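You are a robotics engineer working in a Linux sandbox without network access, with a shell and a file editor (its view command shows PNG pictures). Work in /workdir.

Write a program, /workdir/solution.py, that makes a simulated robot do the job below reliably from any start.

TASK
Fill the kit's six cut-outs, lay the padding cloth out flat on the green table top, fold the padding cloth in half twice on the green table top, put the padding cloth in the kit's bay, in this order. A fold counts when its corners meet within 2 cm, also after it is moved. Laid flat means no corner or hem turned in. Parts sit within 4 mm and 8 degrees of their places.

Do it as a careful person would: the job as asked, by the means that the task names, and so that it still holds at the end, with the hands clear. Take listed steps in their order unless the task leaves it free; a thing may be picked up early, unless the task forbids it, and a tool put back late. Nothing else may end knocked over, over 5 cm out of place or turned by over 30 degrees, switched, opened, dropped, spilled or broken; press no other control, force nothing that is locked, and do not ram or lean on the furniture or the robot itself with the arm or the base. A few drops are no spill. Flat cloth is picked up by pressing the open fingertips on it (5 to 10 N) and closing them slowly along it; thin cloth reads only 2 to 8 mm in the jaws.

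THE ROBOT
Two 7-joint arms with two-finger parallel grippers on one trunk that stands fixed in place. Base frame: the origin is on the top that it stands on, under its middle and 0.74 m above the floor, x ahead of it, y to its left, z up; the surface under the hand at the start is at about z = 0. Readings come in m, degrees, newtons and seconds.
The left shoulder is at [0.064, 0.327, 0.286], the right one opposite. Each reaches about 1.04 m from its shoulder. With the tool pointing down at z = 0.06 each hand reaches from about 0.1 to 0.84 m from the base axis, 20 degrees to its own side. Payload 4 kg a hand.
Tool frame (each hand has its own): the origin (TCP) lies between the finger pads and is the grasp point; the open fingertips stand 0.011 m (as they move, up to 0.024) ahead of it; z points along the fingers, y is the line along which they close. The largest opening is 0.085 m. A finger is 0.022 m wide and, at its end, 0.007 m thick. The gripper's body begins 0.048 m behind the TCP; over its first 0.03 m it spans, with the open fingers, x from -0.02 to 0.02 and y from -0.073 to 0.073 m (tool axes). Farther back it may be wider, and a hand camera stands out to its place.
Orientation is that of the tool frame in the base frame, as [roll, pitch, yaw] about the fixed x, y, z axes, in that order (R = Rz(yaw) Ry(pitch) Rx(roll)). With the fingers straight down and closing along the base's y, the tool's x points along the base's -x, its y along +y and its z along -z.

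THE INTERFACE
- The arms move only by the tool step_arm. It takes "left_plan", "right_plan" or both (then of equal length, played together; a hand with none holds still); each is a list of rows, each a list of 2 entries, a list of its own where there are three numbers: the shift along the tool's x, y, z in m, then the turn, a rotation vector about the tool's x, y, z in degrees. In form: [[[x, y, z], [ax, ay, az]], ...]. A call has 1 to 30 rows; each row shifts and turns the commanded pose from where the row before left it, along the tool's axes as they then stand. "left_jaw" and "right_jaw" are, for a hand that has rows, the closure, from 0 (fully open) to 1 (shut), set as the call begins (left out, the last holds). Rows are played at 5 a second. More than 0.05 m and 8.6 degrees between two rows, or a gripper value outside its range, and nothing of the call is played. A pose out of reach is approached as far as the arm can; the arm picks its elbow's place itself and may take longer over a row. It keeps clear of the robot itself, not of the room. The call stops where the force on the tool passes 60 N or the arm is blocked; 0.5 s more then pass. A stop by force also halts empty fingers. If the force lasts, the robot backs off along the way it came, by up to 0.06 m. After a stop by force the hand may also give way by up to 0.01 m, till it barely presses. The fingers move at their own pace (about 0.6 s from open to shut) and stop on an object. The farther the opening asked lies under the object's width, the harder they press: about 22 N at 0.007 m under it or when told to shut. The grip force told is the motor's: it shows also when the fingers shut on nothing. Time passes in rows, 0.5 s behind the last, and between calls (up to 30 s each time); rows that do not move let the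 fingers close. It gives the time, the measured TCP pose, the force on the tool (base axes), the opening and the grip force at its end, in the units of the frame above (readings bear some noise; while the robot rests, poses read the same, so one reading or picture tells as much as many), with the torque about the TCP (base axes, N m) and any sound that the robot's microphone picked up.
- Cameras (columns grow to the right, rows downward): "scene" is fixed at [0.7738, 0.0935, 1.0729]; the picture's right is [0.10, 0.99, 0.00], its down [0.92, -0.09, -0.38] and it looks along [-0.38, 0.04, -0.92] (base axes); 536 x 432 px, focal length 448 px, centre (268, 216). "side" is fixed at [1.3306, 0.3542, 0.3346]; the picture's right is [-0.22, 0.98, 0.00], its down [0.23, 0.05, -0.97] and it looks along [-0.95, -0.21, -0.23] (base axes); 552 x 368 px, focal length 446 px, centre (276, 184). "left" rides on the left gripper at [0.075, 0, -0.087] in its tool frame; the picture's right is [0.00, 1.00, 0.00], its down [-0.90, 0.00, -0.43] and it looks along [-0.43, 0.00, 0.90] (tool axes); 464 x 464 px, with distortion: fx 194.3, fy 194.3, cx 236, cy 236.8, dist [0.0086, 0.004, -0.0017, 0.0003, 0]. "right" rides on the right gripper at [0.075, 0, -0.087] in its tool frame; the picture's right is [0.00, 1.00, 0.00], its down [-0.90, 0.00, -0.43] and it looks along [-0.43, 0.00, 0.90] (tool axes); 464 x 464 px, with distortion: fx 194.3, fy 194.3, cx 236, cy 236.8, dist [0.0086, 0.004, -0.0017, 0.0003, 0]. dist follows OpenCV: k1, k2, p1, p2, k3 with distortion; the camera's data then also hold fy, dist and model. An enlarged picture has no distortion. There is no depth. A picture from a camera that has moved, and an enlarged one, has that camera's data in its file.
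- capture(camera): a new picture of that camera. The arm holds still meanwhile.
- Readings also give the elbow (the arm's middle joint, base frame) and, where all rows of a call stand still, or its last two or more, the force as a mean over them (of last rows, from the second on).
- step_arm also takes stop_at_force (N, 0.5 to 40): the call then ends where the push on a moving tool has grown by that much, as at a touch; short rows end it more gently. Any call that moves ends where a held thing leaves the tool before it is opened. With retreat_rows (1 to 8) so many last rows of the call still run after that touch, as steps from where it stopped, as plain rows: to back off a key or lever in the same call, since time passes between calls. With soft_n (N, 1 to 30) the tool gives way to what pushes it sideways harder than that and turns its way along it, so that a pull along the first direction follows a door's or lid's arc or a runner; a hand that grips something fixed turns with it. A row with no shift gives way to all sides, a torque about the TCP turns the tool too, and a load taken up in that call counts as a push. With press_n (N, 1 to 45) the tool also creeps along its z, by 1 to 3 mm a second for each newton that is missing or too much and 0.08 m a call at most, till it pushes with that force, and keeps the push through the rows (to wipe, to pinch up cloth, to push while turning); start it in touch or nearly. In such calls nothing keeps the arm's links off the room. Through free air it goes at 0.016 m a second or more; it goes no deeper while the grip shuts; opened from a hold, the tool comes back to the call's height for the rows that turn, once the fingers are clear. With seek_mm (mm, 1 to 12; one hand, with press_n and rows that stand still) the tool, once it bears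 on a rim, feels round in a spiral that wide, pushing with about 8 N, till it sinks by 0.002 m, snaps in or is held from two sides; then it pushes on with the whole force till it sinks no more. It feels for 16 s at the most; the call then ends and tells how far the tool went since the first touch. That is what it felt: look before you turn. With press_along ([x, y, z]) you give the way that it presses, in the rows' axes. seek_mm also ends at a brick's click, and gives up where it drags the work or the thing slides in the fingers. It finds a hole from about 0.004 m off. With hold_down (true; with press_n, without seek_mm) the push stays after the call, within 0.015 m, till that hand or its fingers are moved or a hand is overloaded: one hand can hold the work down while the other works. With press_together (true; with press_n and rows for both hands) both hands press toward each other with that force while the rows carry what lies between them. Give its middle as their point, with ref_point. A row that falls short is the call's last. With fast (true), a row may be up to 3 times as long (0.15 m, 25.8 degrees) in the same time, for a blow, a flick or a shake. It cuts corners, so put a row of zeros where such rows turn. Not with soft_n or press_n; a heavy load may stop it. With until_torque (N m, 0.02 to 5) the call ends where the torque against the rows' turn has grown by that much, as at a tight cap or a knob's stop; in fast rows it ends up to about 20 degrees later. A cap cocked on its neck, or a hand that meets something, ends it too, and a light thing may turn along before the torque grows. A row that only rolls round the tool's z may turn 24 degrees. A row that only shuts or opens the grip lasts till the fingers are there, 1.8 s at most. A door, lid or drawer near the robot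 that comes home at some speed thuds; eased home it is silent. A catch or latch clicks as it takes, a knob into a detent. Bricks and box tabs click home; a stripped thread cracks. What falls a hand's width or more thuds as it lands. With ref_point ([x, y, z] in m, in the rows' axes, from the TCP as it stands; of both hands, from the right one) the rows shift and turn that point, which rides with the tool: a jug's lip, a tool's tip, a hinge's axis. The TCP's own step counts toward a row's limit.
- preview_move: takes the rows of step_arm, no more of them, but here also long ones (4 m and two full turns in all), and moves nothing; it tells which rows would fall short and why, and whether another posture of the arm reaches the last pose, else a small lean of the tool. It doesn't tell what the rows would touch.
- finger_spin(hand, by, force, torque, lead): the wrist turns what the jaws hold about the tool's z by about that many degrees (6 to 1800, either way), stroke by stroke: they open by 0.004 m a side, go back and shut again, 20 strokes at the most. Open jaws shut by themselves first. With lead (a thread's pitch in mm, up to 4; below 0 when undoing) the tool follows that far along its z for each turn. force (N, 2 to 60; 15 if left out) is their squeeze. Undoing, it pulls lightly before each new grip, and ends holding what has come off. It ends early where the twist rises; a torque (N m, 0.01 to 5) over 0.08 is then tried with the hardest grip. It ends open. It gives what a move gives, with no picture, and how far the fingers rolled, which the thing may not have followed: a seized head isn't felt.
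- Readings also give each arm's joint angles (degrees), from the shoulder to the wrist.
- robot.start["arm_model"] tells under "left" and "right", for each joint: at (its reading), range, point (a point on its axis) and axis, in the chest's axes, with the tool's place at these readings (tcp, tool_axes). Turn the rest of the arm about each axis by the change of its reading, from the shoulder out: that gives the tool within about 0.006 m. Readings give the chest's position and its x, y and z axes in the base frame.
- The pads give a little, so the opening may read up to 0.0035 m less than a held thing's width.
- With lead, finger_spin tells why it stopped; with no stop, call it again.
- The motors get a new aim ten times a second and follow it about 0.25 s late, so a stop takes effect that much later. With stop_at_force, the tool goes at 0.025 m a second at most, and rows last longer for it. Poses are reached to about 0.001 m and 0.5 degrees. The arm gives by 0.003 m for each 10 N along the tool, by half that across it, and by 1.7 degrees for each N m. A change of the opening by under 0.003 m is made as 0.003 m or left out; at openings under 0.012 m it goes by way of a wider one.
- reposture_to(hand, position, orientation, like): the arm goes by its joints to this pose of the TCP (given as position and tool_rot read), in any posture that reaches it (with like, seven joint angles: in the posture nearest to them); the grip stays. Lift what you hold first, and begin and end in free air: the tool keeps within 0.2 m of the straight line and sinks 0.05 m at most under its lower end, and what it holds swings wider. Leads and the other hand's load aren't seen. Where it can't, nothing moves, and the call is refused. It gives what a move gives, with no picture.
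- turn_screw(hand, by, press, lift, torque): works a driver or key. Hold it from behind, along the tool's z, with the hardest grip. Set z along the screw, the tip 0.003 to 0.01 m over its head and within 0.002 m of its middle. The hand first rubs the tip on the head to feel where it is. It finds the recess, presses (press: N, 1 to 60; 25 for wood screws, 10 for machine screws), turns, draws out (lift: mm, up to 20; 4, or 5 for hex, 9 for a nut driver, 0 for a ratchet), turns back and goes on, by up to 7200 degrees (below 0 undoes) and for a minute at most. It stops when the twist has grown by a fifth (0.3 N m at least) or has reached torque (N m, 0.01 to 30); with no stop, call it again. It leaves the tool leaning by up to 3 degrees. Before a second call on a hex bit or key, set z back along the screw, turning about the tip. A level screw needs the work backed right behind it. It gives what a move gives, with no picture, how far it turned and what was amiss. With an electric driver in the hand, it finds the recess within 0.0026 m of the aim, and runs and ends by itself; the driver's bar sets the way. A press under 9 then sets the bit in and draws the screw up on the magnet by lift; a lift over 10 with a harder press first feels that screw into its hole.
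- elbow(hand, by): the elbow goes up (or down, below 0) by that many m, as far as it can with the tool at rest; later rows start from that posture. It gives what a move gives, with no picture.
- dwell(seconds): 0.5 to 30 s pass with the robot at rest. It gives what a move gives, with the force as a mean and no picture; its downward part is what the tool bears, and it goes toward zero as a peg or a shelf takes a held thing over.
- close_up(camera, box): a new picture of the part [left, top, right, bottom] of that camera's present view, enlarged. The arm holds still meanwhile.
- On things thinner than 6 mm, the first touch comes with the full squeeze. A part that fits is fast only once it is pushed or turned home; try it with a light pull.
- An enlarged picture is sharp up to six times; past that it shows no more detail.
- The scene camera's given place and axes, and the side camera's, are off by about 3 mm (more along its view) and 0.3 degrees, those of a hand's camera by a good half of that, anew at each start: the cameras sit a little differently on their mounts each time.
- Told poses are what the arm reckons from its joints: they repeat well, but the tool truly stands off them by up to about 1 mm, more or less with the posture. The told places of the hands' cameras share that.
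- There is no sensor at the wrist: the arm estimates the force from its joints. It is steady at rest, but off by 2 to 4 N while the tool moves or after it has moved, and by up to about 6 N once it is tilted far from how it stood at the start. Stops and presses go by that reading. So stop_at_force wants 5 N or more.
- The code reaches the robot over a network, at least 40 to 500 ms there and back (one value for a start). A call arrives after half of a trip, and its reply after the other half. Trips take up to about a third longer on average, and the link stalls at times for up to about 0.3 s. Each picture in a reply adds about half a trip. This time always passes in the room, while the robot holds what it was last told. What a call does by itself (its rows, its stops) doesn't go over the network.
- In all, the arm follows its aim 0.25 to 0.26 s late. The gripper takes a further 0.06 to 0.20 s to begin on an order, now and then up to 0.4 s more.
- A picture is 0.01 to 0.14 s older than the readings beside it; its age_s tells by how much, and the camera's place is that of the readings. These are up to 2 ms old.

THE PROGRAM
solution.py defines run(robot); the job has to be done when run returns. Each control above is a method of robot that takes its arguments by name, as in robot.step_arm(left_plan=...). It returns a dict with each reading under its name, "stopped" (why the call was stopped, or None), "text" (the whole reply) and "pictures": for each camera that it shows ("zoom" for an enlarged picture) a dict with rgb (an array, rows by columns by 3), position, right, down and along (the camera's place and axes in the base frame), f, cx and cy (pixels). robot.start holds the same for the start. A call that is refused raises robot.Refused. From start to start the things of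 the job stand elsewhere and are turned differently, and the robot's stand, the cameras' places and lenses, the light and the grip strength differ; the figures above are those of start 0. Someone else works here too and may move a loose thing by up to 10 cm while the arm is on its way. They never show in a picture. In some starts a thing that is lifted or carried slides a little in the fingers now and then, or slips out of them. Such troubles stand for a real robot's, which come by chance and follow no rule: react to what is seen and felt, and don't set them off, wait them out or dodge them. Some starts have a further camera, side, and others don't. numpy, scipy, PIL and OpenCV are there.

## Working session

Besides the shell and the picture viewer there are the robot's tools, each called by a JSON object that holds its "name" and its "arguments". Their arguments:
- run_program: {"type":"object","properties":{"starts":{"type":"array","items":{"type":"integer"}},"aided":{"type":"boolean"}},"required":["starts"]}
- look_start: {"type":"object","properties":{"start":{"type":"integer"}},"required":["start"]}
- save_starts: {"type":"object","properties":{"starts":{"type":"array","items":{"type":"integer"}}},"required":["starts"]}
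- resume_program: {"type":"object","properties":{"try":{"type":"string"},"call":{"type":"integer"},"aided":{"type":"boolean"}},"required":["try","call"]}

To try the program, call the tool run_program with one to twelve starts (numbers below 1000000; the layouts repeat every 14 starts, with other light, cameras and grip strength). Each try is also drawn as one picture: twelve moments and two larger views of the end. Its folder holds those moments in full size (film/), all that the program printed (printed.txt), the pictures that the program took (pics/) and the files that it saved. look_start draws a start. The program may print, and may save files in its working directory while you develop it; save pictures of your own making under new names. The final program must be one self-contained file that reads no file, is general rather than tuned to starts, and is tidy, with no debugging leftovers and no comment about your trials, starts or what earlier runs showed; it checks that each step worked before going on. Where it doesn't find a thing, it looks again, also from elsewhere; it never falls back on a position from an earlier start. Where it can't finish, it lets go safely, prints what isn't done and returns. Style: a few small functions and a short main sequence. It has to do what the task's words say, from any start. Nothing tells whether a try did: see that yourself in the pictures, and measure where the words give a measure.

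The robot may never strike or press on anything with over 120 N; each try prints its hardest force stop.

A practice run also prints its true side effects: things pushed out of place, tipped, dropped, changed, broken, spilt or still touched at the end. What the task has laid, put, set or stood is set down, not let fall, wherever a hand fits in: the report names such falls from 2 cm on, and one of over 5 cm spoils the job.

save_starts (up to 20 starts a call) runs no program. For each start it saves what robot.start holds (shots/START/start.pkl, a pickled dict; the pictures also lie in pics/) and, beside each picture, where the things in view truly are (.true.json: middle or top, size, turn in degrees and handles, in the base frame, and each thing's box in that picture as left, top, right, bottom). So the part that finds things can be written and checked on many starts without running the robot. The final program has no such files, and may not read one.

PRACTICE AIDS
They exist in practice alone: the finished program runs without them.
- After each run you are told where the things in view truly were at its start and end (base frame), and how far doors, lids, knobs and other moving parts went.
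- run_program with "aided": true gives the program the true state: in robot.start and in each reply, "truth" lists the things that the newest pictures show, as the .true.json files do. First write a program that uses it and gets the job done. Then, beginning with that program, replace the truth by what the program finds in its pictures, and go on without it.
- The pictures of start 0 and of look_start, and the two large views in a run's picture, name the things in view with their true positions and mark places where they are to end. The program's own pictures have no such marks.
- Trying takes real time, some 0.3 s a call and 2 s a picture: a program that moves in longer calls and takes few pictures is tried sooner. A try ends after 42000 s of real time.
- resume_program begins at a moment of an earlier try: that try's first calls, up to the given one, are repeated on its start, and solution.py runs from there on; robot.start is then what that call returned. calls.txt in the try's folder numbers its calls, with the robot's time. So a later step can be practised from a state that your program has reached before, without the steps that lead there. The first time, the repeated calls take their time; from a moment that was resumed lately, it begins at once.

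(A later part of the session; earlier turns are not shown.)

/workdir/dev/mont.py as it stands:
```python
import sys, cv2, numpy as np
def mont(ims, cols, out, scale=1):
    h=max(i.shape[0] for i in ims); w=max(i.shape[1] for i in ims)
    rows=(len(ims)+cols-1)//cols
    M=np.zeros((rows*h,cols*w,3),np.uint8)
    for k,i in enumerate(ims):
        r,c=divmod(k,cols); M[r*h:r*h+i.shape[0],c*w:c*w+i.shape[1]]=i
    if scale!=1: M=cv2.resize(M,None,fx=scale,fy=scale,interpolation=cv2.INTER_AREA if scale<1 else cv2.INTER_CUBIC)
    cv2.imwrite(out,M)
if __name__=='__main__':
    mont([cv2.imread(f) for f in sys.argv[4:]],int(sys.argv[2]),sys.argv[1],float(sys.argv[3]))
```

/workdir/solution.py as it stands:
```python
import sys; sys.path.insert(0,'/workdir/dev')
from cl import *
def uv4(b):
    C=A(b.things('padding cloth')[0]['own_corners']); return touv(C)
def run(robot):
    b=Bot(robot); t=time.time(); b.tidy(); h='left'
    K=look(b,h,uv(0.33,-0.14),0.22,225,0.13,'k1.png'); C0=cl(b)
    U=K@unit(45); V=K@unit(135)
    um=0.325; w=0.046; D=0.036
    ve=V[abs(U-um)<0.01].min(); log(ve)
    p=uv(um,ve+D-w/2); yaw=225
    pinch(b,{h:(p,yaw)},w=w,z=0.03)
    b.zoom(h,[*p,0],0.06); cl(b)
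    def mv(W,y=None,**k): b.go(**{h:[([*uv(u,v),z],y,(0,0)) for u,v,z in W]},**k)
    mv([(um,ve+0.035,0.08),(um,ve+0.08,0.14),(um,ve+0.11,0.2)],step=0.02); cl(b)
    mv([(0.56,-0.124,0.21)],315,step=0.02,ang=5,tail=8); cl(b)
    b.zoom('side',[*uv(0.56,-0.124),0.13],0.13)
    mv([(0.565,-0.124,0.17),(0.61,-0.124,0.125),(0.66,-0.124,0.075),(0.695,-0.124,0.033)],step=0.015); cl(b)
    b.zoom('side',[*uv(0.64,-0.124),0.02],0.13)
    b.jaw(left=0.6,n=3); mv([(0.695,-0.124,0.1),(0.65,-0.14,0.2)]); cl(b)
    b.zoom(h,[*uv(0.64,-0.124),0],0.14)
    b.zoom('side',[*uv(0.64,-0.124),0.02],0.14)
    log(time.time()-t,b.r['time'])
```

View /workdir/dev/m1.png

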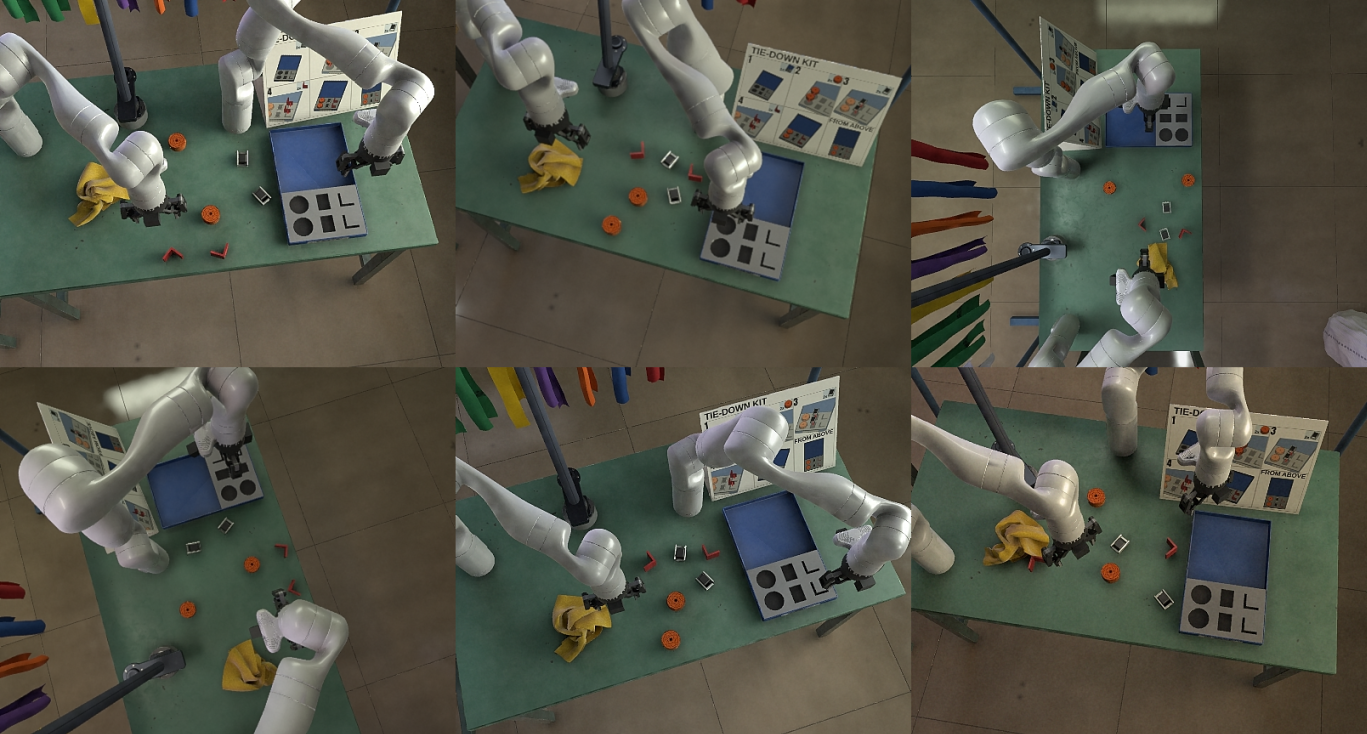

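```bash
mkdir -p /workdir/src && cd /workdir/src && cat > a_core.py <<'E'
"""Fill the kit's cut-outs, spread the padding cloth, fold it twice and put it in the bay."""
import itertools
from collections import namedtuple

import cv2
import numpy as np
from scipy.optimize import least_squares
from scipy.spatial.transform import Rotation

SIDE = {"left": 1, "right": -1}
FULL_GAP = 0.085
STILL = [[0, 0, 0], [0, 0, 0]]

# A hand's pose: TCP place, yaw (the camera is on the side yaw + 180, the jaws close along
# yaw + 90) and tilt (the way the wrist leans, in degrees; None leans only as reach needs).
Pose = namedtuple("Pose", "xy z yaw tilt", defaults=(None, None))


class Failed(Exception):
    """A step of the job could not be done."""


# ---------------------------------------------------------------- geometry

def unit(degrees):
    return np.array([np.cos(np.radians(degrees)), np.sin(np.radians(degrees))])


def heading(vector):
    return np.degrees(np.arctan2(vector[1], vector[0]))


def length(vectors):
    return np.linalg.norm(vectors, axis=-1)


def wrap(angle, centre=0, period=360):
    return (angle - centre + period / 2) % period - period / 2 + centre


def turned(points, degrees):
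    return np.asarray(points, float) @ np.array([unit(degrees), unit(degrees + 90)])


def raised(points, z):
    points = np.asarray(points, float)
    return np.concatenate([points, np.full(points.shape[:-1] + (1,), z)], -1)


def tool_rotation(yaw, tilt=(0, 0)):
    upright = Rotation.from_euler("xyz", [180, 0, 180 + yaw], degrees=True)
    return Rotation.from_rotvec([-tilt[1], tilt[0], 0], degrees=True) * upright


def shoulder(hand):
    return np.array([0.064, 0.327 * SIDE[hand]])


def reach(hand, xy):
    return length(xy - shoulder(hand))


def easy_yaw(hand, xy):
    """The yaw at which the wrist joint is in the middle of its range."""
    return heading(xy - shoulder(hand)) + 180


def fitting_yaw(hand, xy, yaw, period=360):
    return wrap(yaw, easy_yaw(hand, xy), period)


def needed_tilt(hand, xy, z):
    """The smallest lean of the tool with which the arm gets to a point."""
    upper, fore, tool = 0.421, 0.315, 0.31
    for lean in sorted(range(-50, 51), key=abs):
        out = reach(hand, xy) - tool * np.sin(np.radians(lean))
        up = z + tool * np.cos(np.radians(lean)) - 0.286
        span = np.hypot(out, up)
        if 0.262 < span < 0.715:
            opening = np.arccos((upper ** 2 + span ** 2 - fore ** 2) / (2 * upper * span))
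            lift = np.degrees(np.arctan2(out, up) - opening)
            bend = np.degrees(np.arccos((span ** 2 - upper ** 2 - fore ** 2) / (2 * upper * fore)))
            if lift > 8 and 180 - lift - bend - lean < 110:
                break
    return lean * unit(easy_yaw(hand, xy))


def tip_ahead(gap):
    """How far the fingertips stand ahead of the TCP at an opening."""
    return np.interp(gap, [0, 0.02, 0.043, 0.055, 0.07, 0.085],
                     [0.0235, 0.0233, 0.022, 0.02, 0.0165, 0.0105])


# ---------------------------------------------------------------- arms

class Arms:
    """Moves the hands through poses and keeps the latest readings."""

    def __init__(self, robot):
        self.robot = robot
        self.reading = robot.start
        self.aims = {}
        self.pressed = set()

    def call(self, control, **arguments):
        reply = getattr(self.robot, control)(**arguments)
        if "left_position" in reply:
            self.reading = reply
        dev.called(self, control, reply)  #dev
        return reply

    def gap(self, hand):
        return self.reading[hand + "_finger_gap"]

    def force(self, hand):
        return np.array(self.reading[hand + "_wrist_force"])

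    def pose(self, hand):
        """The measured pose, its yaw counted as the wrist joint is wound."""
        x, y, z = self.reading[hand + "_position"]
        rotation = Rotation.from_euler("xyz", self.reading[hand + "_tool_rot"], degrees=True)
        spin = (rotation * tool_rotation(0).inv()).as_quat()
        wound = easy_yaw(hand, (x, y)) - SIDE[hand] * self.reading[hand + "_joint angles"][6]
        yaw = wrap(np.degrees(2 * np.arctan2(spin[2], spin[3])), wound)
        lean = (rotation * tool_rotation(yaw).inv()).as_rotvec(degrees=True)
        return Pose(np.array([x, y]), z, yaw, np.array([lean[1], -lean[0]]))

    def aim(self, hand):
        return self.aims.get(hand) or self.pose(hand)

    def rows(self, paths, step, turn):
        """Rows that take the hands through their paths together, and the poses they end in."""
        now = {hand: self.aim(hand) for hand in paths}
        plans = {hand: [] for hand in paths}
        for goals in zip(*paths.values()):
            legs = {}
            for hand, (xy, z, yaw, tilt) in zip(paths, goals):
                goal = Pose(np.array(xy, float), z, now[hand].yaw if yaw is None else yaw,
                            needed_tilt(hand, xy, z) if tilt is None else np.array(tilt, float))
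                legs[hand] = np.hstack(now[hand]), np.hstack(goal) - np.hstack(now[hand])
                now[hand] = goal
            count = int(max(max(length(change[:3]) / step, length(change[3:]) / turn)
                            for _, change in legs.values()) + 0.999) or 1
            for hand, (start, change) in legs.items():
                states = start + np.outer(np.linspace(0, 1, count + 1), change)
                rotations = [tool_rotation(state[3], state[4:]) for state in states]
                plans[hand] += [[a.inv().apply(change[:3] / count).tolist(),
                                 (a.inv() * b).as_rotvec(degrees=True).tolist()]
                                for a, b in zip(rotations, rotations[1:])]
        return plans, now

    def move(self, paths, step=0.045, turn=8, settle=0, gap=None, **options):
        """Takes each hand through its list of poses; tells whether all arrived."""
        plans, goals = self.rows(paths, step, turn)
        plans = {hand: plan + [STILL] * settle for hand, plan in plans.items()}
        if gap is not None:
            options.update({hand + "_jaw": 1 - gap / FULL_GAP for hand in paths})
        for first in range(0, max(map(len, plans.values())), 30):
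            part = {hand + "_plan": plan[first:first + 30] for hand, plan in plans.items()}
            stopped = self.call("step_arm", **part, **options)["stopped"]
            if stopped:
                break
        arrived = not stopped
        for hand, goal in goals.items():
            pose = self.pose(hand)
            there = length(np.hstack(pose)[:3] - np.hstack(goal)[:3]) < 0.012
            self.aims[hand] = goal if there and not stopped and hand not in self.pressed else None
            if pose.z > 0.05:
                self.pressed.discard(hand)
            arrived = arrived and there
            if not there and not stopped: dev.log("   short", hand, goal, pose, self.reading[hand + "_joint angles"])  #dev
        return arrived

    def go(self, hand, *path, **options):
        return self.move({hand: path}, **options)

    def grip(self, hands, gap, rows=3, **options):
        """Sets the jaws while the hands stand still."""
        for hand in hands:
            options.update({hand + "_plan": [STILL] * rows, hand + "_jaw": 1 - gap / FULL_GAP})
            if "press_n" in options:
                self.aims[hand] = None
                self.pressed.add(hand)
        return self.call("step_arm", **options)

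    def park(self, *hands):
        """Takes hands up and aside, and brings an arm that has wound itself up back in order."""
        spots = {"left": np.array([0.52, 0.3]), "right": np.array([0.45, -0.4])}
        hands = hands or tuple(SIDE)
        self.move({hand: [Pose(self.aim(hand).xy, max(self.aim(hand).z, 0.16)),
                          Pose(spots[hand], 0.34, 180)] for hand in hands})
        for hand in hands:
            joints = self.reading[hand + "_joint angles"]
            if joints[1] < 3 or abs(joints[2]) > 50 or length(self.pose(hand).xy - spots[hand]) > 0.02:
                swing = SIDE[hand] * (easy_yaw(hand, spots[hand]) - 180)
                self.call("reposture_to", hand=hand, position=[*spots[hand].tolist(), 0.34],
                          orientation=[180, 0, 0], like=[-swing, 30, 0, 90, 0, 70, swing])
                self.aims[hand] = None
E
cat > b_eyes.py <<'E'


# ---------------------------------------------------------------- pictures

class Picture:
    """A camera picture together with its place in the room."""

    def __init__(self, data):
        self.rgb = np.asarray(data["rgb"], np.float32)
        self.position = np.array(data["position"])
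        self.axes = np.array([data["right"], data["down"], data["along"]]).T
        self.focal = np.array([data["f"], data.get("fy") or data["f"]])
        self.centre = np.array([data["cx"], data["cy"]])
        self.dist = data.get("dist")

    def pixels(self, points):
        seen = (np.asarray(points, float) - self.position) @ self.axes
        flat = seen[..., :2] / np.maximum(seen[..., 2:], 1e-3)
        if self.dist is not None:
            k1, k2, p1, p2, k3 = self.dist
            x, y = flat[..., 0], flat[..., 1]
            r = x * x + y * y
            scale = 1 + r * (k1 + r * (k2 + r * k3))
            flat = np.stack([x * scale + 2 * p1 * x * y + p2 * (r + 2 * x * x),
                             y * scale + 2 * p2 * x * y + p1 * (r + 2 * y * y)], -1)
        return self.centre + self.focal * flat


def close_up(arms, hand, point, radius):
    """An enlarged picture, by a hand's camera, of what lies round a point."""
    pose = arms.pose(hand)
    x, y, z = tool_rotation(pose.yaw, pose.tilt).inv().apply(point - raised(pose.xy, pose.z))
    x, z = x - 0.075, z + 0.087
    depth = -0.43 * x + 0.903 * z
    middle = np.array([236, 236.8]) + 194.3 * np.array([y, -0.903 * x - 0.43 * z]) / depth
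    box = np.clip([*middle - 194.3 * radius / depth, *middle + 194.3 * radius / depth], 0, 464)
    return Picture(arms.call("close_up", camera=hand, box=box.tolist())["pictures"]["zoom"])


def capture(arms, camera):
    return Picture(arms.call("capture", camera=camera)["pictures"][camera])
E
cat > ../dev/dev.py <<'E'
import numpy as np, pickle, time, cv2
truth=None; T0=time.time(); arms=None; N=[0]; last=None
np.set_printoptions(precision=4,suppress=True,linewidth=200)
def fmt(a):
    if isinstance(a,(float,np.floating)): return '%.4g'%a
    if isinstance(a,(tuple,list)): return '['+' '.join(map(fmt,a))+']'
    if isinstance(a,dict): return '{'+' '.join(f'{k}:{fmt(v)}' for k,v in a.items())+'}'
    return str(a)
def log(*a):
    with open('log.txt','a') as f: print('%5.0f'%(arms.reading['time'] if arms else 0),*map(fmt,a),file=f)
def called(a,control,reply):
    global truth,arms,last
    arms=a; N[0]+=1
    if 'truth' in reply: truth=reply['truth']
    if control in('close_up','capture'): last=list(reply['pictures'].values())[0]
    if reply['stopped']: log('   stopped:',reply['stopped'][:130])
def things(name): return [t for t in truth or [] if t['name']==name]
def keep(tag,**k):
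    r={x:v for x,v in arms.reading.items() if x not in('pictures','text','truth')}
    with open('data.pkl','ab') as f: pickle.dump(dict(tag=tag,pic=last,truth=truth,reading=r,**k),f)
def load(d):
    L=[]
    with open(d+'/data.pkl','rb') as f:
        while True:
            try: L.append(pickle.load(f))
            except EOFError: return L
def save(name,rgb): cv2.imwrite(name,np.clip(rgb,0,255).astype(np.uint8)[...,::-1] if rgb.ndim==3 else np.clip(rgb,0,255).astype(np.uint8))
E
cat > ../dev/build.sh <<'E'
#!/bin/bash
# build.sh MAIN : library parts + a main file, with dev hooks
cd /workdir; { echo "import sys; sys.path.insert(0,'/workdir/dev'); import dev"; cat src/[a-y]_*.py; } > dev/S.py
cat dev/S.py $1 > solution.py; python3 -m py_compile solution.py
E
chmod +x ../dev/build.sh
cat > ../dev/x1.py <<'E'

A=np.array
def inhand(arms,h,n):
    p=arms.pose(h); t=min(dev.things(n) or [dict(centre=[9,9,9],yaw=0,tilt=0)],key=lambda t:length(A(t['centre'][:2])-p.xy))
    return tool_rotation(p.yaw,p.tilt).inv().apply(A(t['centre'])-raised(p.xy,p.z))*1000, round(wrap(t['yaw']-p.yaw),1), t['tilt']
def run(robot):
    arms=Arms(robot); dev.called(arms,'',dict(robot.start,stopped=None)); arms.park(); h='left'
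    th={n:dev.things(n) for n in('lashing coil','small cam buckle','edge guard','kit tray')}
    for xy in((0.5,0.12),(0.5,0.4)):
        arms.go(h,Pose(xy,0.33,180),settle=1); capture(arms,h); dev.keep('survey')
        for n in th:
            if len(dev.things(n))>len(th[n]): th[n]=dev.things(n)
    tr=th['kit tray'][0]; ty=tr['yaw']; tc=A(tr['centre'][:2])
    for n,u,w,top,zt in(('lashing coil',-0.0664,0.055,0.025,0.029),('small cam buckle',0.0065,0.034,0.02,0.031),('edge guard',0.0752,0.005,0.035,0.0375)):
        for t,v in zip(th[n],(-0.0718,-0.1405)):
            c=A(t['centre'][:2]); y=t['yaw']; s=tc+turned((u,v),ty)
            if reach(h,c)<0.27: dev.log('near',n,c); continue
            if n=='lashing coil': y=ty
            off=A([-0.0175,0.005]) if n=='edge guard' else A([0,0])
            g=c+turned(off,y); s2=s+turned(off,ty)
            y0,y1=min([(fitting_yaw(h,g,y+k),fitting_yaw(h,s,ty+k)) for k in(90,270)],key=lambda o:max(abs(o[0]-easy_yaw(h,g)),abs(o[1]-easy_yaw(h,s))))
            arms.go(h,Pose(c+0.055*unit(y0),top+0.075,y0),settle=2,gap=min(w+0.024,0.085))
            close_up(arms,h,raised(c,top),0.05); dev.keep('part',name=n,c=c)
            t=min(dev.things(n),key=lambda t:length(A(t['centre'][:2])-c))
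            if length(t['centre'][:2]-c)>0.002:
                dev.log('MOVED',n,c,y,t['centre'],t['yaw']); continue
            arms.go(h,Pose(g,top+0.04,y0)); arms.go(h,Pose(g,zt,y0),step=0.015,settle=1)
            arms.grip([h],0,4); a=inhand(arms,h,n); gap=arms.gap(h)
            ok=arms.go(h,Pose(g,0.1,y0),Pose(s+0.055*unit(y1),0.099,y1),settle=2)
            close_up(arms,h,raised(s,0.024),0.05); dev.keep('hole',name=n,c=s)
            close_up(arms,h,raised(arms.pose(h).xy,0.09),0.045); dev.keep('held',name=n)
            dev.log(n,gap,a,inhand(arms,h,n),arms.gap(h),ok)
            if not ok:
                capture(arms,h); dev.keep('lost',name=n); dev.log('LOST',dev.things(n)); continue
            arms.go(h,Pose(s2,0.099,y1),Pose(s2,zt+0.028,y1),settle=1)
            arms.go(h,Pose(s2,zt+0.014,y1),step=0.003,stop_at_force=7); dev.log('   in',(arms.pose(h).z-zt-0.016)*1000,arms.force(h),inhand(arms,h,n))
            arms.grip([h],w+0.012)
            arms.go(h,Pose(s2,0.099,y1),Pose(s+0.055*unit(y1),0.016+top+0.075,y1),settle=2)
            close_up(arms,h,raised(s,0.016+top),0.05); dev.keep('seated',name=n,c=s)
            t=min(dev.things(n),key=lambda t:length(A(t['centre'][:2])-s)); dev.log('   end',turned(A(t['centre'][:2])-s,-ty)*1000,t['centre'][2],t['yaw'],t['tilt'])
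    dev.log('real',dev.time.time()-dev.T0)
E
cd /workdir; dev/build.sh dev/x1.py
```

```text
(no output)
```

{"name": "run_program", "arguments": {"starts": [1,3,5,6,7,8,9,10,11,13], "aided": true}}

```text
start 1: the program crashed; ended at 74 s after 52 calls; force stops 0; side effects: none; picture: runs/040_start1/film.png
truly, at the start (base frame, m): lashing coil middle [0.487, 0.115, 0.013], turned -172.0 degrees; small cam buckle middle [0.365, 0.107, 0.01], turned 15.0 degrees; edge guard middle [0.468, -0.074, 0.018], turned -124.0 degrees; lashing coil middle [0.368, 0.233, 0.013], turned 60.0 degrees; small cam buckle middle [0.398, 0.024, 0.01], turned 176.0 degrees; edge guard middle [0.591, 0.073, 0.018], turned -91.0 degrees; padding cloth middle [0.121, -0.167, 0.022], its own corners [[0.09, -0.264, 0.007], [0.153, -0.201, 0.002], [0.199, -0.129, 0.001], [0.06, -0.129, 0.001]], 19% lying open; green table top top [0.276, 0.163, 0.0], turned 45.0 degrees; kit's bay top [0.54, 0.365, 0.004], turned 45.0 degrees; leaflet middle [0.347, 0.513, 0.133], turned 50.0 degrees; kit tray middle [0.594, 0.311, 0.012], turned 45.0 degrees
truly, at the end (base frame, m): lashing coil middle [0.599, 0.214, 0.029], turned -172.0 degrees; small cam buckle middle [0.65, 0.265, 0.026], turned 45.0 degrees; edge guard middle [0.468, -0.074, 0.018], turned -124.0 degrees; lashing coil middle [0.647, 0.165, 0.029], turned 60.0 degrees; small cam buckle middle [0.425, 0.047, 0.01], turned 163.0 degrees; edge guard middle [0.591, 0.073, 0.018], turned -91.0 degrees; padding cloth middle [0.121, -0.167, 0.022], its own corners [[0.09, -0.264, 0.007], [0.153, -0.201, 0.002], [0.199, -0.129, 0.001], [0.06, -0.129, 0.001]], 19% lying open; green table top top [0.276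, 0.163, 0.0], turned 45.0 degrees; kit's bay top [0.54, 0.365, 0.004], turned 45.0 degrees; kit tray middle [0.594, 0.311, 0.012], turned 45.0 degrees; leaflet middle [0.347, 0.513, 0.133], turned 50.0 degrees
Traceback (most recent call last):
  File "solution.py", line 270, in run
    close_up(arms,h,raised(s,0.024),0.05); dev.keep('hole',name=n,c=s)
    ~~~~~~~~^^^^^^^^^^^^^^^^^^^^^^^^^^^^^
  File "solution.py", line 236, in close_up
    return Picture(arms.call("close_up", camera=hand, box=box.tolist())["pictures"]["zoom"])
                   ~~~~~~~~~^^^^^^^^^^^^^^^^^^^^^^^^^^^^^^^^^^^^^^^^^^^
  File "solution.py", line 107, in call
    reply = getattr(self.robot, control)(**arguments)
Refused: the box must be [left, top, right, bottom]

start 3: the program ran to its end; ended at 70 s after 44 calls; force stops 0; side effects: none; picture: runs/040_start3/film.png
truly, at the start (base frame, m): lashing coil middle [0.368, 0.213, 0.013], turned -141.0 degrees; small cam buckle middle [0.326, 0.369, 0.01], turned 124.0 degrees; edge guard middle [0.485, 0.094, 0.018], turned -43.0 degrees; lashing coil middle [0.118, 0.136, 0.013], turned 160.0 degrees; small cam buckle middle [0.196, 0.33, 0.01], turned -97.0 degrees; edge guard middle [0.476, 0.227, 0.018], turned 156.0 degrees; padding cloth middle [0.261, -0.113, 0.018], its own corners [[0.325, -0.204, 0.004], [0.312, -0.101, 0.001], [0.286, -0.021, 0.001], [0.169, -0.121, 0.002]], 22% lying open; green table top top [0.18, 0.21, 0.0], turned 90.0 degrees; kit's bay top [0.224, 0.54, 0.004], turned 90.0 degrees; kit tray middle [0.3, 0.54, 0.012], turned 90.0 degrees
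truly, at the end (base frame, m): lashing coil middle [0.372, 0.474, 0.033], turned -141.0 degrees; small cam buckle middle [0.326, 0.369, 0.01], turned 124.0 degrees; edge guard middle [0.373, 0.616, 0.042], turned 90.0 degrees; lashing coil middle [0.118, 0.136, 0.013], turned 160.0 degrees; small cam buckle middle [0.196, 0.33, 0.01], turned -97.0 degrees; edge guard middle [0.441, 0.615, 0.034], turned 90.0 degrees; padding cloth middle [0.261, -0.113, 0.018], its own corners [[0.325, -0.204, 0.004], [0.312, -0.101, 0.001], [0.286, -0.021, 0.001], [0.169, -0.121, 0.002]], 22% lying open; green table top top [0.18, 0.21, 0.0], turned 90.0 degrees; kit's bay top [0.224, 0.54, 0.004], turned 90.0 degrees; kit tray middle [0.3, 0.54, 0.012], turned 90.0 degrees; leaflet middle [-0.018, 0.621, 0.133], turned 96.0 degrees

start 5: the program crashed; ended at 102 s after 60 calls; force stops 0; side effects: none; picture: runs/040_start5/film.png
truly, at the start (base frame, m): lashing coil middle [0.341, -0.062, 0.013], turned -38.0 degrees; small cam buckle middle [0.601, 0.069, 0.01], turned -159.0 degrees; edge guard middle [0.186, 0.062, 0.018], turned -162.0 degrees; lashing coil middle [0.351, 0.047, 0.013], turned -44.0 degrees; small cam buckle middle [0.403, 0.187, 0.01], turned -38.0 degrees; edge guard middle [0.447, 0.035, 0.018], turned 69.0 degrees; padding cloth middle [0.12, -0.141, 0.019], its own corners [[0.095, -0.249, 0.005], [0.162, -0.186, 0.002], [0.2, -0.114, 0.001], [0.063, -0.093, 0.001]], 23% lying open; green table top top [0.276, 0.163, 0.0], turned 45.0 degrees; kit's bay top [0.54, 0.365, 0.004], turned 45.0 degrees; leaflet middle [0.346, 0.546, 0.133], turned 43.0 degrees; kit tray middle [0.594, 0.311, 0.012], turned 45.0 degrees
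truly, at the end (base frame, m): lashing coil middle [0.598, 0.213, 0.029], turned -38.0 degrees; small cam buckle middle [0.649, 0.265, 0.026], turned 45.0 degrees; edge guard middle [0.19, 0.044, 0.018], turned -160.0 degrees; lashing coil middle [0.646, 0.165, 0.029], turned -44.0 degrees; small cam buckle middle [0.431, 0.172, 0.01], turned -49.0 degrees; edge guard middle [0.447, 0.035, 0.018], turned 69.0 degrees; padding cloth middle [0.12, -0.141, 0.019], its own corners [[0.095, -0.249, 0.005], [0.162, -0.186, 0.002], [0.2, -0.114, 0.001], [0.063, -0.093, 0.001]], 23% lying open; green table top top [0.276, 0.163, 0.0], turned 45.0 degrees; kit's bay top [0.54, 0.365, 0.004], turned 45.0 degrees
Traceback (most recent call last):
  File "solution.py", line 270, in run
    close_up(arms,h,raised(s,0.024),0.05); dev.keep('hole',name=n,c=s)
    ~~~~~~~~^^^^^^^^^^^^^^^^^^^^^^^^^^^^^
  File "solution.py", line 236, in close_up
    return Picture(arms.call("close_up", camera=hand, box=box.tolist())["pictures"]["zoom"])
                   ~~~~~~~~~^^^^^^^^^^^^^^^^^^^^^^^^^^^^^^^^^^^^^^^^^^^
  File "solution.py", line 107, in call
    reply = getattr(self.robot, control)(**arguments)
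Refused: the box must be [left, top, right, bottom]

start 6: the program ran to its end; ended at 47 s after 31 calls; force stops 0; side effects: none; picture: runs/040_start6/film.png
truly, at the start (base frame, m): lashing coil middle [0.355, 0.203, 0.013], turned -131.0 degrees; small cam buckle middle [0.214, 0.258, 0.01], turned -112.0 degrees; edge guard middle [0.213, 0.154, 0.018], turned -160.0 degrees; lashing coil middle [0.459, 0.156, 0.013], turned 172.0 degrees; small cam buckle middle [0.32, 0.302, 0.01], turned 117.0 degrees; edge guard middle [0.236, 0.348, 0.018], turned 94.0 degrees; padding cloth middle [0.34, -0.082, 0.018], its own corners [[0.393, -0.167, 0.01], [0.397, -0.079, 0.001], [0.371, 0.002, 0.001], [0.249, -0.101, 0.001]], 23% lying open; green table top top [0.18, 0.21, 0.0], turned 90.0 degrees; kit's bay top [0.224, 0.54, 0.004], turned 90.0 degrees; kit tray middle [0.3, 0.54, 0.012], turned 90.0 degrees
truly, at the end (base frame, m): lashing coil middle [0.373, 0.473, 0.029], turned -134.0 degrees; small cam buckle middle [0.214, 0.258, 0.01], turned -112.0 degrees; edge guard middle [0.213, 0.154, 0.018], turned -160.0 degrees; lashing coil middle [0.44, 0.474, 0.033], turned 171.0 degrees; small cam buckle middle [0.32, 0.302, 0.01], turned 117.0 degrees; edge guard middle [0.236, 0.348, 0.018], turned 94.0 degrees; padding cloth middle [0.34, -0.082, 0.018], its own corners [[0.393, -0.167, 0.01], [0.397, -0.079, 0.001], [0.371, 0.002, 0.001], [0.249, -0.101, 0.001]], 23% lying open; green table top top [0.18, 0.21, 0.0], turned 90.0 degrees; kit's bay top [0.224, 0.54, 0.004], turned 90.0 degrees; kit tray middle [0.3, 0.54, 0.012], turned 90.0 degrees; leaflet middle [-0.021, 0.615, 0.133], turned 90.0 degrees

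start 7: the program ran to its end; ended at 123 s after 83 calls; force stops 0; side effects: none; picture: runs/040_start7/film.png
truly, at the start (base frame, m): lashing coil middle [0.572, 0.062, 0.013], turned 118.0 degrees; small cam buckle middle [0.273, 0.035, 0.01], turned -6.0 degrees; edge guard middle [0.44, 0.181, 0.018], turned 156.0 degrees; lashing coil middle [0.367, 0.122, 0.013], turned 69.0 degrees; small cam buckle middle [0.36, -0.013, 0.01], turned -59.0 degrees; edge guard middle [0.467, 0.093, 0.018], turned 22.0 degrees; padding cloth middle [0.186, -0.1, 0.019], its own corners [[0.198, -0.21, 0.009], [0.24, -0.13, 0.001], [0.261, -0.043, 0.001], [0.109, -0.061, 0.002]], 23% lying open; green table top top [0.276, 0.163, 0.0], turned 45.0 degrees; kit's bay top [0.54, 0.365, 0.004], turned 45.0 degrees; leaflet middle [0.293, 0.488, 0.133], turned 52.0 degrees; kit tray middle [0.594, 0.311, 0.012], turned 45.0 degrees
truly, at the end (base frame, m): lashing coil middle [0.598, 0.214, 0.029], turned 118.0 degrees; small cam buckle middle [0.649, 0.265, 0.026], turned 45.0 degrees; edge guard middle [0.698, 0.313, 0.034], turned 45.0 degrees; lashing coil middle [0.647, 0.164, 0.029], turned 70.0 degrees; small cam buckle middle [0.697, 0.217, 0.026], turned 45.0 degrees; edge guard middle [0.747, 0.265, 0.034], turned 45.0 degrees; padding cloth middle [0.186, -0.1, 0.019], its own corners [[0.198, -0.21, 0.009], [0.24, -0.13, 0.001], [0.261, -0.043, 0.001], [0.109, -0.061, 0.002]], 23% lying open; green table top top [0.276, 0.163, 0.0], turned 45.0 degrees; kit's bay top [0.54, 0.365, 0.004], turned 45.0 degrees; kit tray middle [0.594, 0.311, 0.012], turned 45.0 degrees; leaflet middle [0.293, 0.488, 0.133], turned 52.0 degrees

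start 8: the program ran to its end; ended at 143 s after 83 calls; force stops 0; side effects: none; picture: runs/040_start8/film.png
truly, at the start (base frame, m): lashing coil middle [0.463, 0.028, 0.013], turned 35.0 degrees; small cam buckle middle [0.4, 0.174, 0.01], turned -170.0 degrees; edge guard middle [0.5, 0.13, 0.018], turned -56.0 degrees; lashing coil middle [0.373, 0.075, 0.013], turned 145.0 degrees; small cam buckle middle [0.381, -0.042, 0.01], turned 111.0 degrees; edge guard middle [0.583, 0.091, 0.018], turned -56.0 degrees; padding cloth middle [0.136, -0.145, 0.019], its own corners [[0.139, -0.246, 0.006], [0.188, -0.146, 0.001], [0.203, -0.087, 0.012], [0.084, -0.097, 0.001]], 20% lying open; green table top top [0.276, 0.163, 0.0], turned 45.0 degrees; kit's bay top [0.54, 0.365, 0.004], turned 45.0 degrees; leaflet middle [0.317, 0.495, 0.133], turned 45.0 degrees; kit tray middle [0.594, 0.311, 0.012], turned 45.0 degrees
truly, at the end (base frame, m): lashing coil middle [0.598, 0.214, 0.029], turned 35.0 degrees; small cam buckle middle [0.651, 0.263, 0.03], turned 45.0 degrees; edge guard middle [0.697, 0.314, 0.034], turned 45.0 degrees; lashing coil middle [0.647, 0.165, 0.029], turned 145.0 degrees; small cam buckle middle [0.698, 0.215, 0.03], turned 45.0 degrees; edge guard middle [0.746, 0.265, 0.034], turned 45.0 degrees; padding cloth middle [0.136, -0.145, 0.019], its own corners [[0.139, -0.246, 0.006], [0.188, -0.146, 0.001], [0.203, -0.087, 0.012], [0.084, -0.097, 0.001]], 20% lying open; green table top top [0.276, 0.163, 0.0], turned 45.0 degrees; kit's bay top [0.54, 0.365, 0.004], turned 45.0 degrees; kit tray middle [0.594, 0.311, 0.012], turned 45.0 degrees; leaflet middle [0.317, 0.495, 0.133], turned 45.0 degrees

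start 9: the program ran to its end; ended at 133 s after 83 calls; force stops 0; side effects: none; picture: runs/040_start9/film.png
truly, at the start (base frame, m): lashing coil middle [0.503, 0.079, 0.013], turned 40.0 degrees; small cam buckle middle [0.311, 0.114, 0.01], turned 154.0 degrees; edge guard middle [0.472, -0.031, 0.018], turned 153.0 degrees; lashing coil middle [0.284, 0.01, 0.013], turned 104.0 degrees; small cam buckle middle [0.399, -0.109, 0.01], turned -139.0 degrees; edge guard middle [0.481, 0.172, 0.018], turned 38.0 degrees; padding cloth middle [0.162, -0.167, 0.019], its own corners [[0.137, -0.269, 0.006], [0.202, -0.201, 0.001], [0.242, -0.104, 0.001], [0.064, -0.124, 0.001]], 25% lying open; green table top top [0.276, 0.163, 0.0], turned 45.0 degrees; kit's bay top [0.54, 0.365, 0.004], turned 45.0 degrees; kit tray middle [0.594, 0.311, 0.012], turned 45.0 degrees; leaflet middle [0.318, 0.511, 0.133], turned 49.0 degrees
truly, at the end (base frame, m): lashing coil middle [0.598, 0.214, 0.029], turned 40.0 degrees; small cam buckle middle [0.65, 0.265, 0.026], turned 45.0 degrees; edge guard middle [0.698, 0.314, 0.034], turned 45.0 degrees; lashing coil middle [0.647, 0.165, 0.029], turned 105.0 degrees; small cam buckle middle [0.698, 0.216, 0.026], turned 45.0 degrees; edge guard middle [0.746, 0.265, 0.034], turned 45.0 degrees; padding cloth middle [0.162, -0.167, 0.019], its own corners [[0.137, -0.269, 0.006], [0.202, -0.201, 0.001], [0.242, -0.104, 0.001], [0.064, -0.124, 0.001]], 25% lying open; green table top top [0.276, 0.163, 0.0], turned 45.0 degrees; kit's bay top [0.54, 0.365, 0.004], turned 45.0 degrees; kit tray middle [0.594, 0.311, 0.012], turned 45.0 degrees; leaflet middle [0.318, 0.511, 0.133], turned 49.0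 degrees

start 10: the program ran to its end; ended at 93 s after 59 calls; force stops 0; side effects: none; picture: runs/040_start10/film.png
truly, at the start (base frame, m): lashing coil middle [0.393, 0.048, 0.013], turned -27.0 degrees; small cam buckle middle [0.545, 0.123, 0.01], turned 92.0 degrees; edge guard middle [0.252, -0.107, 0.018], turned -47.0 degrees; lashing coil middle [0.171, 0.151, 0.013], turned -49.0 degrees; small cam buckle middle [0.336, 0.121, 0.01], turned -166.0 degrees; edge guard middle [0.43, 0.223, 0.018], turned -177.0 degrees; padding cloth middle [0.153, -0.123, 0.023], its own corners [[0.11, -0.205, 0.009], [0.194, -0.164, 0.001], [0.25, -0.079, 0.03], [0.088, -0.075, 0.003]], 22% lying open; green table top top [0.276, 0.163, 0.0], turned 45.0 degrees; kit's bay top [0.54, 0.365, 0.004], turned 45.0 degrees; leaflet middle [0.359, 0.525, 0.133], turned 47.0 degrees; kit tray middle [0.594, 0.311, 0.012], turned 45.0 degrees
truly, at the end (base frame, m): lashing coil middle [0.599, 0.214, 0.029], turned -27.0 degrees; small cam buckle middle [0.649, 0.266, 0.026], turned 45.0 degrees; edge guard middle [0.697, 0.307, 0.042], turned 35.0 degrees; lashing coil middle [0.171, 0.151, 0.013], turned -49.0 degrees; small cam buckle middle [0.697, 0.218, 0.03], turned 45.0 degrees; edge guard middle [0.434, 0.226, 0.018], turned -166.0 degrees; padding cloth middle [0.557, 0.189, 0.032], its own corners [[0.477, 0.092, 0.009], [0.558, 0.115, 0.001], [0.679, 0.309, 0.061], [0.441, 0.214, 0.024]], 28% lying open; green table top top [0.276, 0.163, 0.0], turned 45.0 degrees; kit's bay top [0.54, 0.365, 0.004], turned 45.0 degrees; kit tray middle [0.594, 0.311, 0.012], turned 45.0 degrees; leaflet middle [0.359, 0.525, 0.133], turned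 47.0 degrees

start 11: the program ran to its end; ended at 154 s after 83 calls; force stops 0; side effects: none; picture: runs/040_start11/film.png
truly, at the start (base frame, m): lashing coil middle [0.246, 0.091, 0.013], turned 80.0 degrees; small cam buckle middle [0.455, 0.005, 0.01], turned 135.0 degrees; edge guard middle [0.54, 0.036, 0.018], turned -78.0 degrees; lashing coil middle [0.375, -0.053, 0.013], turned 147.0 degrees; small cam buckle middle [0.366, 0.195, 0.01], turned -148.0 degrees; edge guard middle [0.381, 0.11, 0.018], turned -94.0 degrees; padding cloth middle [0.171, -0.168, 0.019], its own corners [[0.145, -0.265, 0.006], [0.213, -0.205, 0.001], [0.249, -0.128, 0.004], [0.098, -0.116, 0.002]], 23% lying open; green table top top [0.276, 0.163, 0.0], turned 45.0 degrees; kit's bay top [0.54, 0.365, 0.004], turned 45.0 degrees; leaflet middle [0.354, 0.518, 0.133], turned 44.0 degrees; kit tray middle [0.594, 0.311, 0.012], turned 45.0 degrees
truly, at the end (base frame, m): lashing coil middle [0.165, 0.058, 0.013], turned 78.0 degrees; small cam buckle middle [0.65, 0.264, 0.03], turned 45.0 degrees; edge guard middle [0.697, 0.314, 0.042], turned 45.0 degrees; lashing coil middle [0.646, 0.164, 0.033], turned 146.0 degrees; small cam buckle middle [0.698, 0.216, 0.03], turned 45.0 degrees; edge guard middle [0.747, 0.265, 0.042], turned 45.0 degrees; padding cloth middle [0.171, -0.168, 0.019], its own corners [[0.145, -0.265, 0.006], [0.213, -0.205, 0.001], [0.249, -0.128, 0.004], [0.098, -0.116, 0.002]], 23% lying open; green table top top [0.276, 0.163, 0.0], turned 45.0 degrees; kit's bay top [0.539, 0.364, 0.004], turned 45.0 degrees; kit tray middle [0.593, 0.31, 0.012], turned 45.0 degrees

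start 13: the program ran to its end; ended at 126 s after 71 calls; force stops 0; side effects: none; picture: runs/040_start13/film.png
truly, at the start (base frame, m): lashing coil middle [0.233, 0.25, 0.013], turned -151.0 degrees; small cam buckle middle [0.475, 0.165, 0.01], turned -175.0 degrees; edge guard middle [0.552, 0.05, 0.018], turned -114.0 degrees; lashing coil middle [0.566, 0.281, 0.013], turned -61.0 degrees; small cam buckle middle [0.467, 0.052, 0.01], turned -164.0 degrees; edge guard middle [0.382, 0.096, 0.018], turned -41.0 degrees; padding cloth middle [0.441, -0.08, 0.024], its own corners [[0.484, -0.185, 0.005], [0.497, -0.083, 0.001], [0.475, 0.017, 0.001], [0.378, -0.087, 0.001]], 20% lying open; green table top top [0.28, 0.21, 0.0], turned 90.0 degrees; kit's bay top [0.324, 0.54, 0.004], turned 90.0 degrees; kit tray middle [0.4, 0.54, 0.012], turned 90.0 degrees; leaflet middle [0.09, 0.625, 0.133], turned 93.0 degrees
truly, at the end (base frame, m): lashing coil middle [0.233, 0.25, 0.013], turned -151.0 degrees; small cam buckle middle [0.473, 0.547, 0.026], turned 90.0 degrees; edge guard middle [0.47, 0.616, 0.042], turned 90.0 degrees; lashing coil middle [0.54, 0.474, 0.029], turned -62.0 degrees; small cam buckle middle [0.54, 0.546, 0.026], turned 87.0 degrees; edge guard middle [0.541, 0.617, 0.042], turned 90.0 degrees; padding cloth middle [0.441, -0.08, 0.024], its own corners [[0.484, -0.185, 0.005], [0.497, -0.083, 0.001], [0.475, 0.017, 0.001], [0.378, -0.087, 0.001]], 20% lying open; green table top top [0.28, 0.21, 0.0], turned 90.0 degrees; kit's bay top [0.324, 0.54, 0.004], turned 90.0 degrees; kit tray middle [0.4, 0.54, 0.012], turned 90.0 degrees; leaflet middle [0.09, 0.625, 0.133], turned 93.0 degrees
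```

```bash
cd /workdir; for d in runs/040*; do echo $d; grep -v stopped $d/log.txt | cut -c1-200 | head -0; grep -c . $d/log.txt; grep -E "MOVED|LOST|short|near|real" $d/log.txt | cut -c1-330; done
```

```text
runs/040_start1
11
runs/040_start10
18
   27 near lashing coil [0.171 0.151]
   93 MOVED edge guard [0.43  0.223] -177 [0.434 0.226 0.018] -166
   93 real 127.2
runs/040_start11
24
  153 real 114.2
runs/040_start13
22
   11 near lashing coil [0.233 0.25 ]
  126 real 96.76
runs/040_start3
15
   28 near lashing coil [0.118 0.136]
   28 near small cam buckle [0.326 0.369]
   28 near small cam buckle [0.196 0.33 ]
   70 real 54.71
runs/040_start5
14
   90 LOST [{name:small cam buckle centre:[0.649 0.265 0.026] size:[0.034 0.048 0.02] yaw:45 tilt:0 foot_top_z:[0.016 0.036]} {name:small cam buckle centre:[0.431 0.172 0.01] size:[0.034 0.048 0.02] yaw:-49 tilt:0 foot_top_z:[0 0.02]}]
runs/040_start6
13
   46 near small cam buckle [0.214 0.258]
   46 near small cam buckle [0.32  0.302]
   46 near edge guard [0.213 0.154]
   46 near edge guard [0.236 0.348]
   46 real 36.24
runs/040_start7
21
  123 real 97.41
runs/040_start8
22
  142 real 109.8
runs/040_start9
19
  133 real 104.2
```

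```bash
cd /workdir; for s in 1 5 11 13; do echo == $s; grep -vE "near|real|LOST" runs/040_start$s/log.txt | cut -c1-170; done
```

```text
== 1
   26 lashing coil 0.0543 [[ 0.0439 -0.0164 15.5003] 52.8 0] [[-0.5212 -0.4408 16.0008] 52.8 0] 0.0543 True
   29    in -0.5 [-0.7 -0.3  3.2] [[-0.7351  0.3345 15.4977] 52.8 0]
   32    end [ 1.3462 -0.3249] 0.029 -172 0
   42 lashing coil 0.0543 [[-0.5919 -0.2304 15.5999] -75.2 0] [[-0.3808 -0.4383 16.601 ] -75.2 0] 0.0543 True
   45    in -3.469e-15 [-1.1  0.   3.8] [[-0.9909  0.3352 15.9989] -75.2 0]
   48    end [ 0.6391 -0.2142] 0.029 60 0
   58 small cam buckle 0.0341 [[-0.7114 -0.1451 19.9991] -89.9 0] [[-0.2121 -0.0707 23.2   ] -90 3] 0.0341 True
   61    stopped: stopped in row 5 (left hand): the force on the tool changed by as much as was asked; the commanded pose now lies on the row's line
   61    in 3.4 [-2.1  0.   1.1] [[-0.3834  0.2828 23.4007] -90 2]
   64    end [ 0.5711 -0.3249] 0.026 45 0
   74    stopped: stopped in row 6 (left hand): the held thing left the tool; the commanded pose is now the measured one
== 5
   24 lashing coil 0.0541 [[-0.1855 -0.0711 15.2003] -173.1 0] [[-0.8915 -0.0999 15.8014] -173.1 0] 0.0541 True
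   29    in -1.1 [0.7 0.1 3.3] [[ 0.0967 -0.521  14.899 ] -173 0]
   33    end [-0.068  -0.3249] 0.029 -38 0
   45 lashing coil 0.0544 [[-0.2121 -0.0967 14.8999] -179 0] [[-0.4688 -0.2383 15.0004] -179 0] 0.0544 True
   50    in -1.4 [-0.6  0.5  2.8] [[-0.9192 -0.495  15.6   ] -179 0]
   53    end [-0.068   0.4929] 0.029 -44 0
   70 small cam buckle 0.034 [[ 0.3732  0.1094 19.8002] -90.1 0] [[-0.3517 -0.3554 22.7   ] -90.3 2] 0.034 True
   75    stopped: stopped in row 5 (left hand): the force on the tool changed by as much as was asked; the commanded pose now lies on the row's line
   75    in 2.3 [ 0.   0.2 -0.8] [[-0.5975 -0.5334 23.3002] -89.8 1]
   79    end [-0.136   0.3822] 0.026 45 0
   90    stopped: stopped in row 5 (left hand): the held thing left the tool; the commanded pose is now the measured one
   90 small cam buckle 0.034 [[-1.051  -0.1019 20.604 ] -90 0] [[37.9076 17.001  89.2537] -120.2 0] 0 False
  102    stopped: stopped in row 4 (left hand): the held thing left the tool; the commanded pose is now the measured one
== 11
   25 lashing coil 0 [[-33.6587  80.8658  15.7178] -56.9 0] [[ 86.3052 345.908   85.8   ] 12.1 0] 0 True
   30    in -2.1 [ 0.4  0.2 -0.1] [[ 31.009  345.7733  29.2966] 12.1 0]
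   36    end [-345.8433  -30.7305] 0.013 147 0
   48 lashing coil 0.0541 [[ 1.018   1.018  16.0965] 11 0] [[ 1.0899  0.098  16.698 ] 11.1 0] 0.0541 True
   53    stopped: stopped in row 4 (left hand): the force on the tool changed by as much as was asked; the commanded pose now lies on the row's line
   53    in 8.3 [0.  0.7 0.7] [[ 0.7356  0.2828 16.2987] 11 0]
   57    end [-0.7751 -0.2142] 0.033 146 10
   71 small cam buckle 0.034 [[-0.0715 -0.3181 20.1993] -89.8 0] [[ 0.9558  0.109  20.9982] -90.1 1] 0.034 True
   75    stopped: stopped in row 4 (left hand): the force on the tool changed by as much as was asked; the commanded pose now lies on the row's line
   75    in 7.4 [-1.5  1.4 -0.3] [[ 1.4485  0.6044 20.3997] -90.1 1]
   79    end [-0.136 -1.032] 0.03 45 15
   94 small cam buckle 0.034 [[ 0.9527 -0.104  21.7033] 90.3 0] [[ 0.2864 -0.1003 21.5   ] 90.2 1] 0.034 True
  100    stopped: stopped in row 5 (left hand): the force on the tool changed by as much as was asked; the commanded pose now lies on the row's line
  100    in 8.8 [ 0.2  0.1 -0.4] [[ 0.3532 -0.1747 21.8003] 90.1 0]
  104    end [-0.136  -0.2142] 0.03 45 15
  119 edge guard 0.005 [[-4.1595 18.3766 19.757 ] 90 0] [[-4.1031 17.5342 19.6534] 90 0] 0.005 True
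  124    stopped: stopped in row 4 (left hand): the force on the tool changed by as much as was asked; the commanded pose now lies on the row's line
  124    in 8.1 [-0.1 -0.4  1.2] [[-4.6692 17.5339 19.5553] 90 0]
  128    end [-0.2467  1.0893] 0.042 45 0
  145 edge guard 0.005 [[-4.5979 17.5538 19.3469] 90.2 0] [[-5.427  17.4669 19.184 ] 90.1 5] 0.005 True
  150    stopped: stopped in row 5 (left hand): the force on the tool changed by as much as was asked; the commanded pose now lies on the row's line
  150    in 7.6 [0.9 1.9 0.4] [[-4.8519 17.2743 19.152 ] 90.2 0]
  153    end [ 0.4604 -0.2142] 0.042 45 0
== 13
   22 lashing coil 0.054 [[ 1.7702 -0.2    17.1031] 118 0] [[ 1.5686 -0.1    18.0028] 118 0] 0.054 True
   26    stopped: stopped in row 4 (left hand): the force on the tool changed by as much as was asked; the commanded pose now lies on the row's line
   26    in 9.2 [-0.4 -0.4  1.5] [[ 1.97   -1.1    17.2035] 118 0]
   30    end [0.4 0.5] 0.029 -62 0
   43 small cam buckle 0.034 [[-0.0516  0.1994 20.3999] -90.6 0] [[ 0.47   -0.336  20.1979] -89.9 0] 0.034 True
   48    stopped: stopped in row 5 (left hand): the force on the tool changed by as much as was asked; the commanded pose now lies on the row's line
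   48    in 0.5 [-0.1 -1.2  1.5] [[ 0.2707 -0.5361 20.4983] -89.9 0]
   51    end [ 0.5 -1.2] 0.026 90 0
   65 small cam buckle 0.034 [[-0.3081  0.8376 20.7006] -90 0] [[ 0.3016 -0.8628 21.0015] -90.1 1] 0.034 True
   70    stopped: stopped in row 5 (left hand): the force on the tool changed by as much as was asked; the commanded pose now lies on the row's line
   70    in 7.8 [ 0.1 -0.7  0.9] [[ 0.464  -0.0983 20.8008] -90.2 1]
   73    end [-0.5  0.5] 0.026 87 0
   89 edge guard 0.0048 [[-3.2684 16.999  18.5   ] 90 0] [[-4.4998 18.0134 18.0867] 90.1 0] 0.0048 True
   94    stopped: stopped in row 5 (left hand): the force on the tool changed by as much as was asked; the commanded pose now lies on the row's line
   94    in 6.8 [0.3 0.2 0.7] [[-4.2003 18.0113 18.3873] 90.1 0]
   97    end [0.8 1.8] 0.042 90 0
  118 edge guard 0.0048 [[  5.2831 -18.3575  20.9321] -90.3 0] [[-14.5003   0.0494  56.1   ] -90.2 0] 0.0048 True
  122    stopped: stopped in row 4 (left hand): the force on the tool changed by as much as was asked; the commanded pose now lies on the row's line
  122    in 9.3 [-0.3 -1.2  0.1] [[  6.3652 -18.6779  20.8   ] -90.2 0]
  126    end [ 1.8 -0.5] 0.042 90 0
```

```bash
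cd /workdir/dev; cat > t4.py <<'E'
import dev,sys,numpy as np
from mont import mont
L=dev.load('/workdir/runs/040_start8'); ims=[]
seen=set()
for d in L:
    k=(d['tag'],d.get('name'))
    if d['tag']!='survey' and k not in seen:
        seen.add(k); ims.append(np.ascontiguousarray(d['pic']['rgb'][...,::-1]))
print(ims[0].shape,ims[0].dtype,L[0]['pic'].keys(),L[3]['pic'].keys())
mont(ims,4,'m1.png',0.7)
E
python3 t4.py
```

```text
(464, 464, 3) uint8 dict_keys(['position', 'right', 'down', 'along', 'f', 'cx', 'cy', 'fy', 'dist', 'model', 'age_s', 'rgb']) dict_keys(['position', 'right', 'down', 'along', 'f', 'cx', 'cy', 'age_s', 'rgb'])
```

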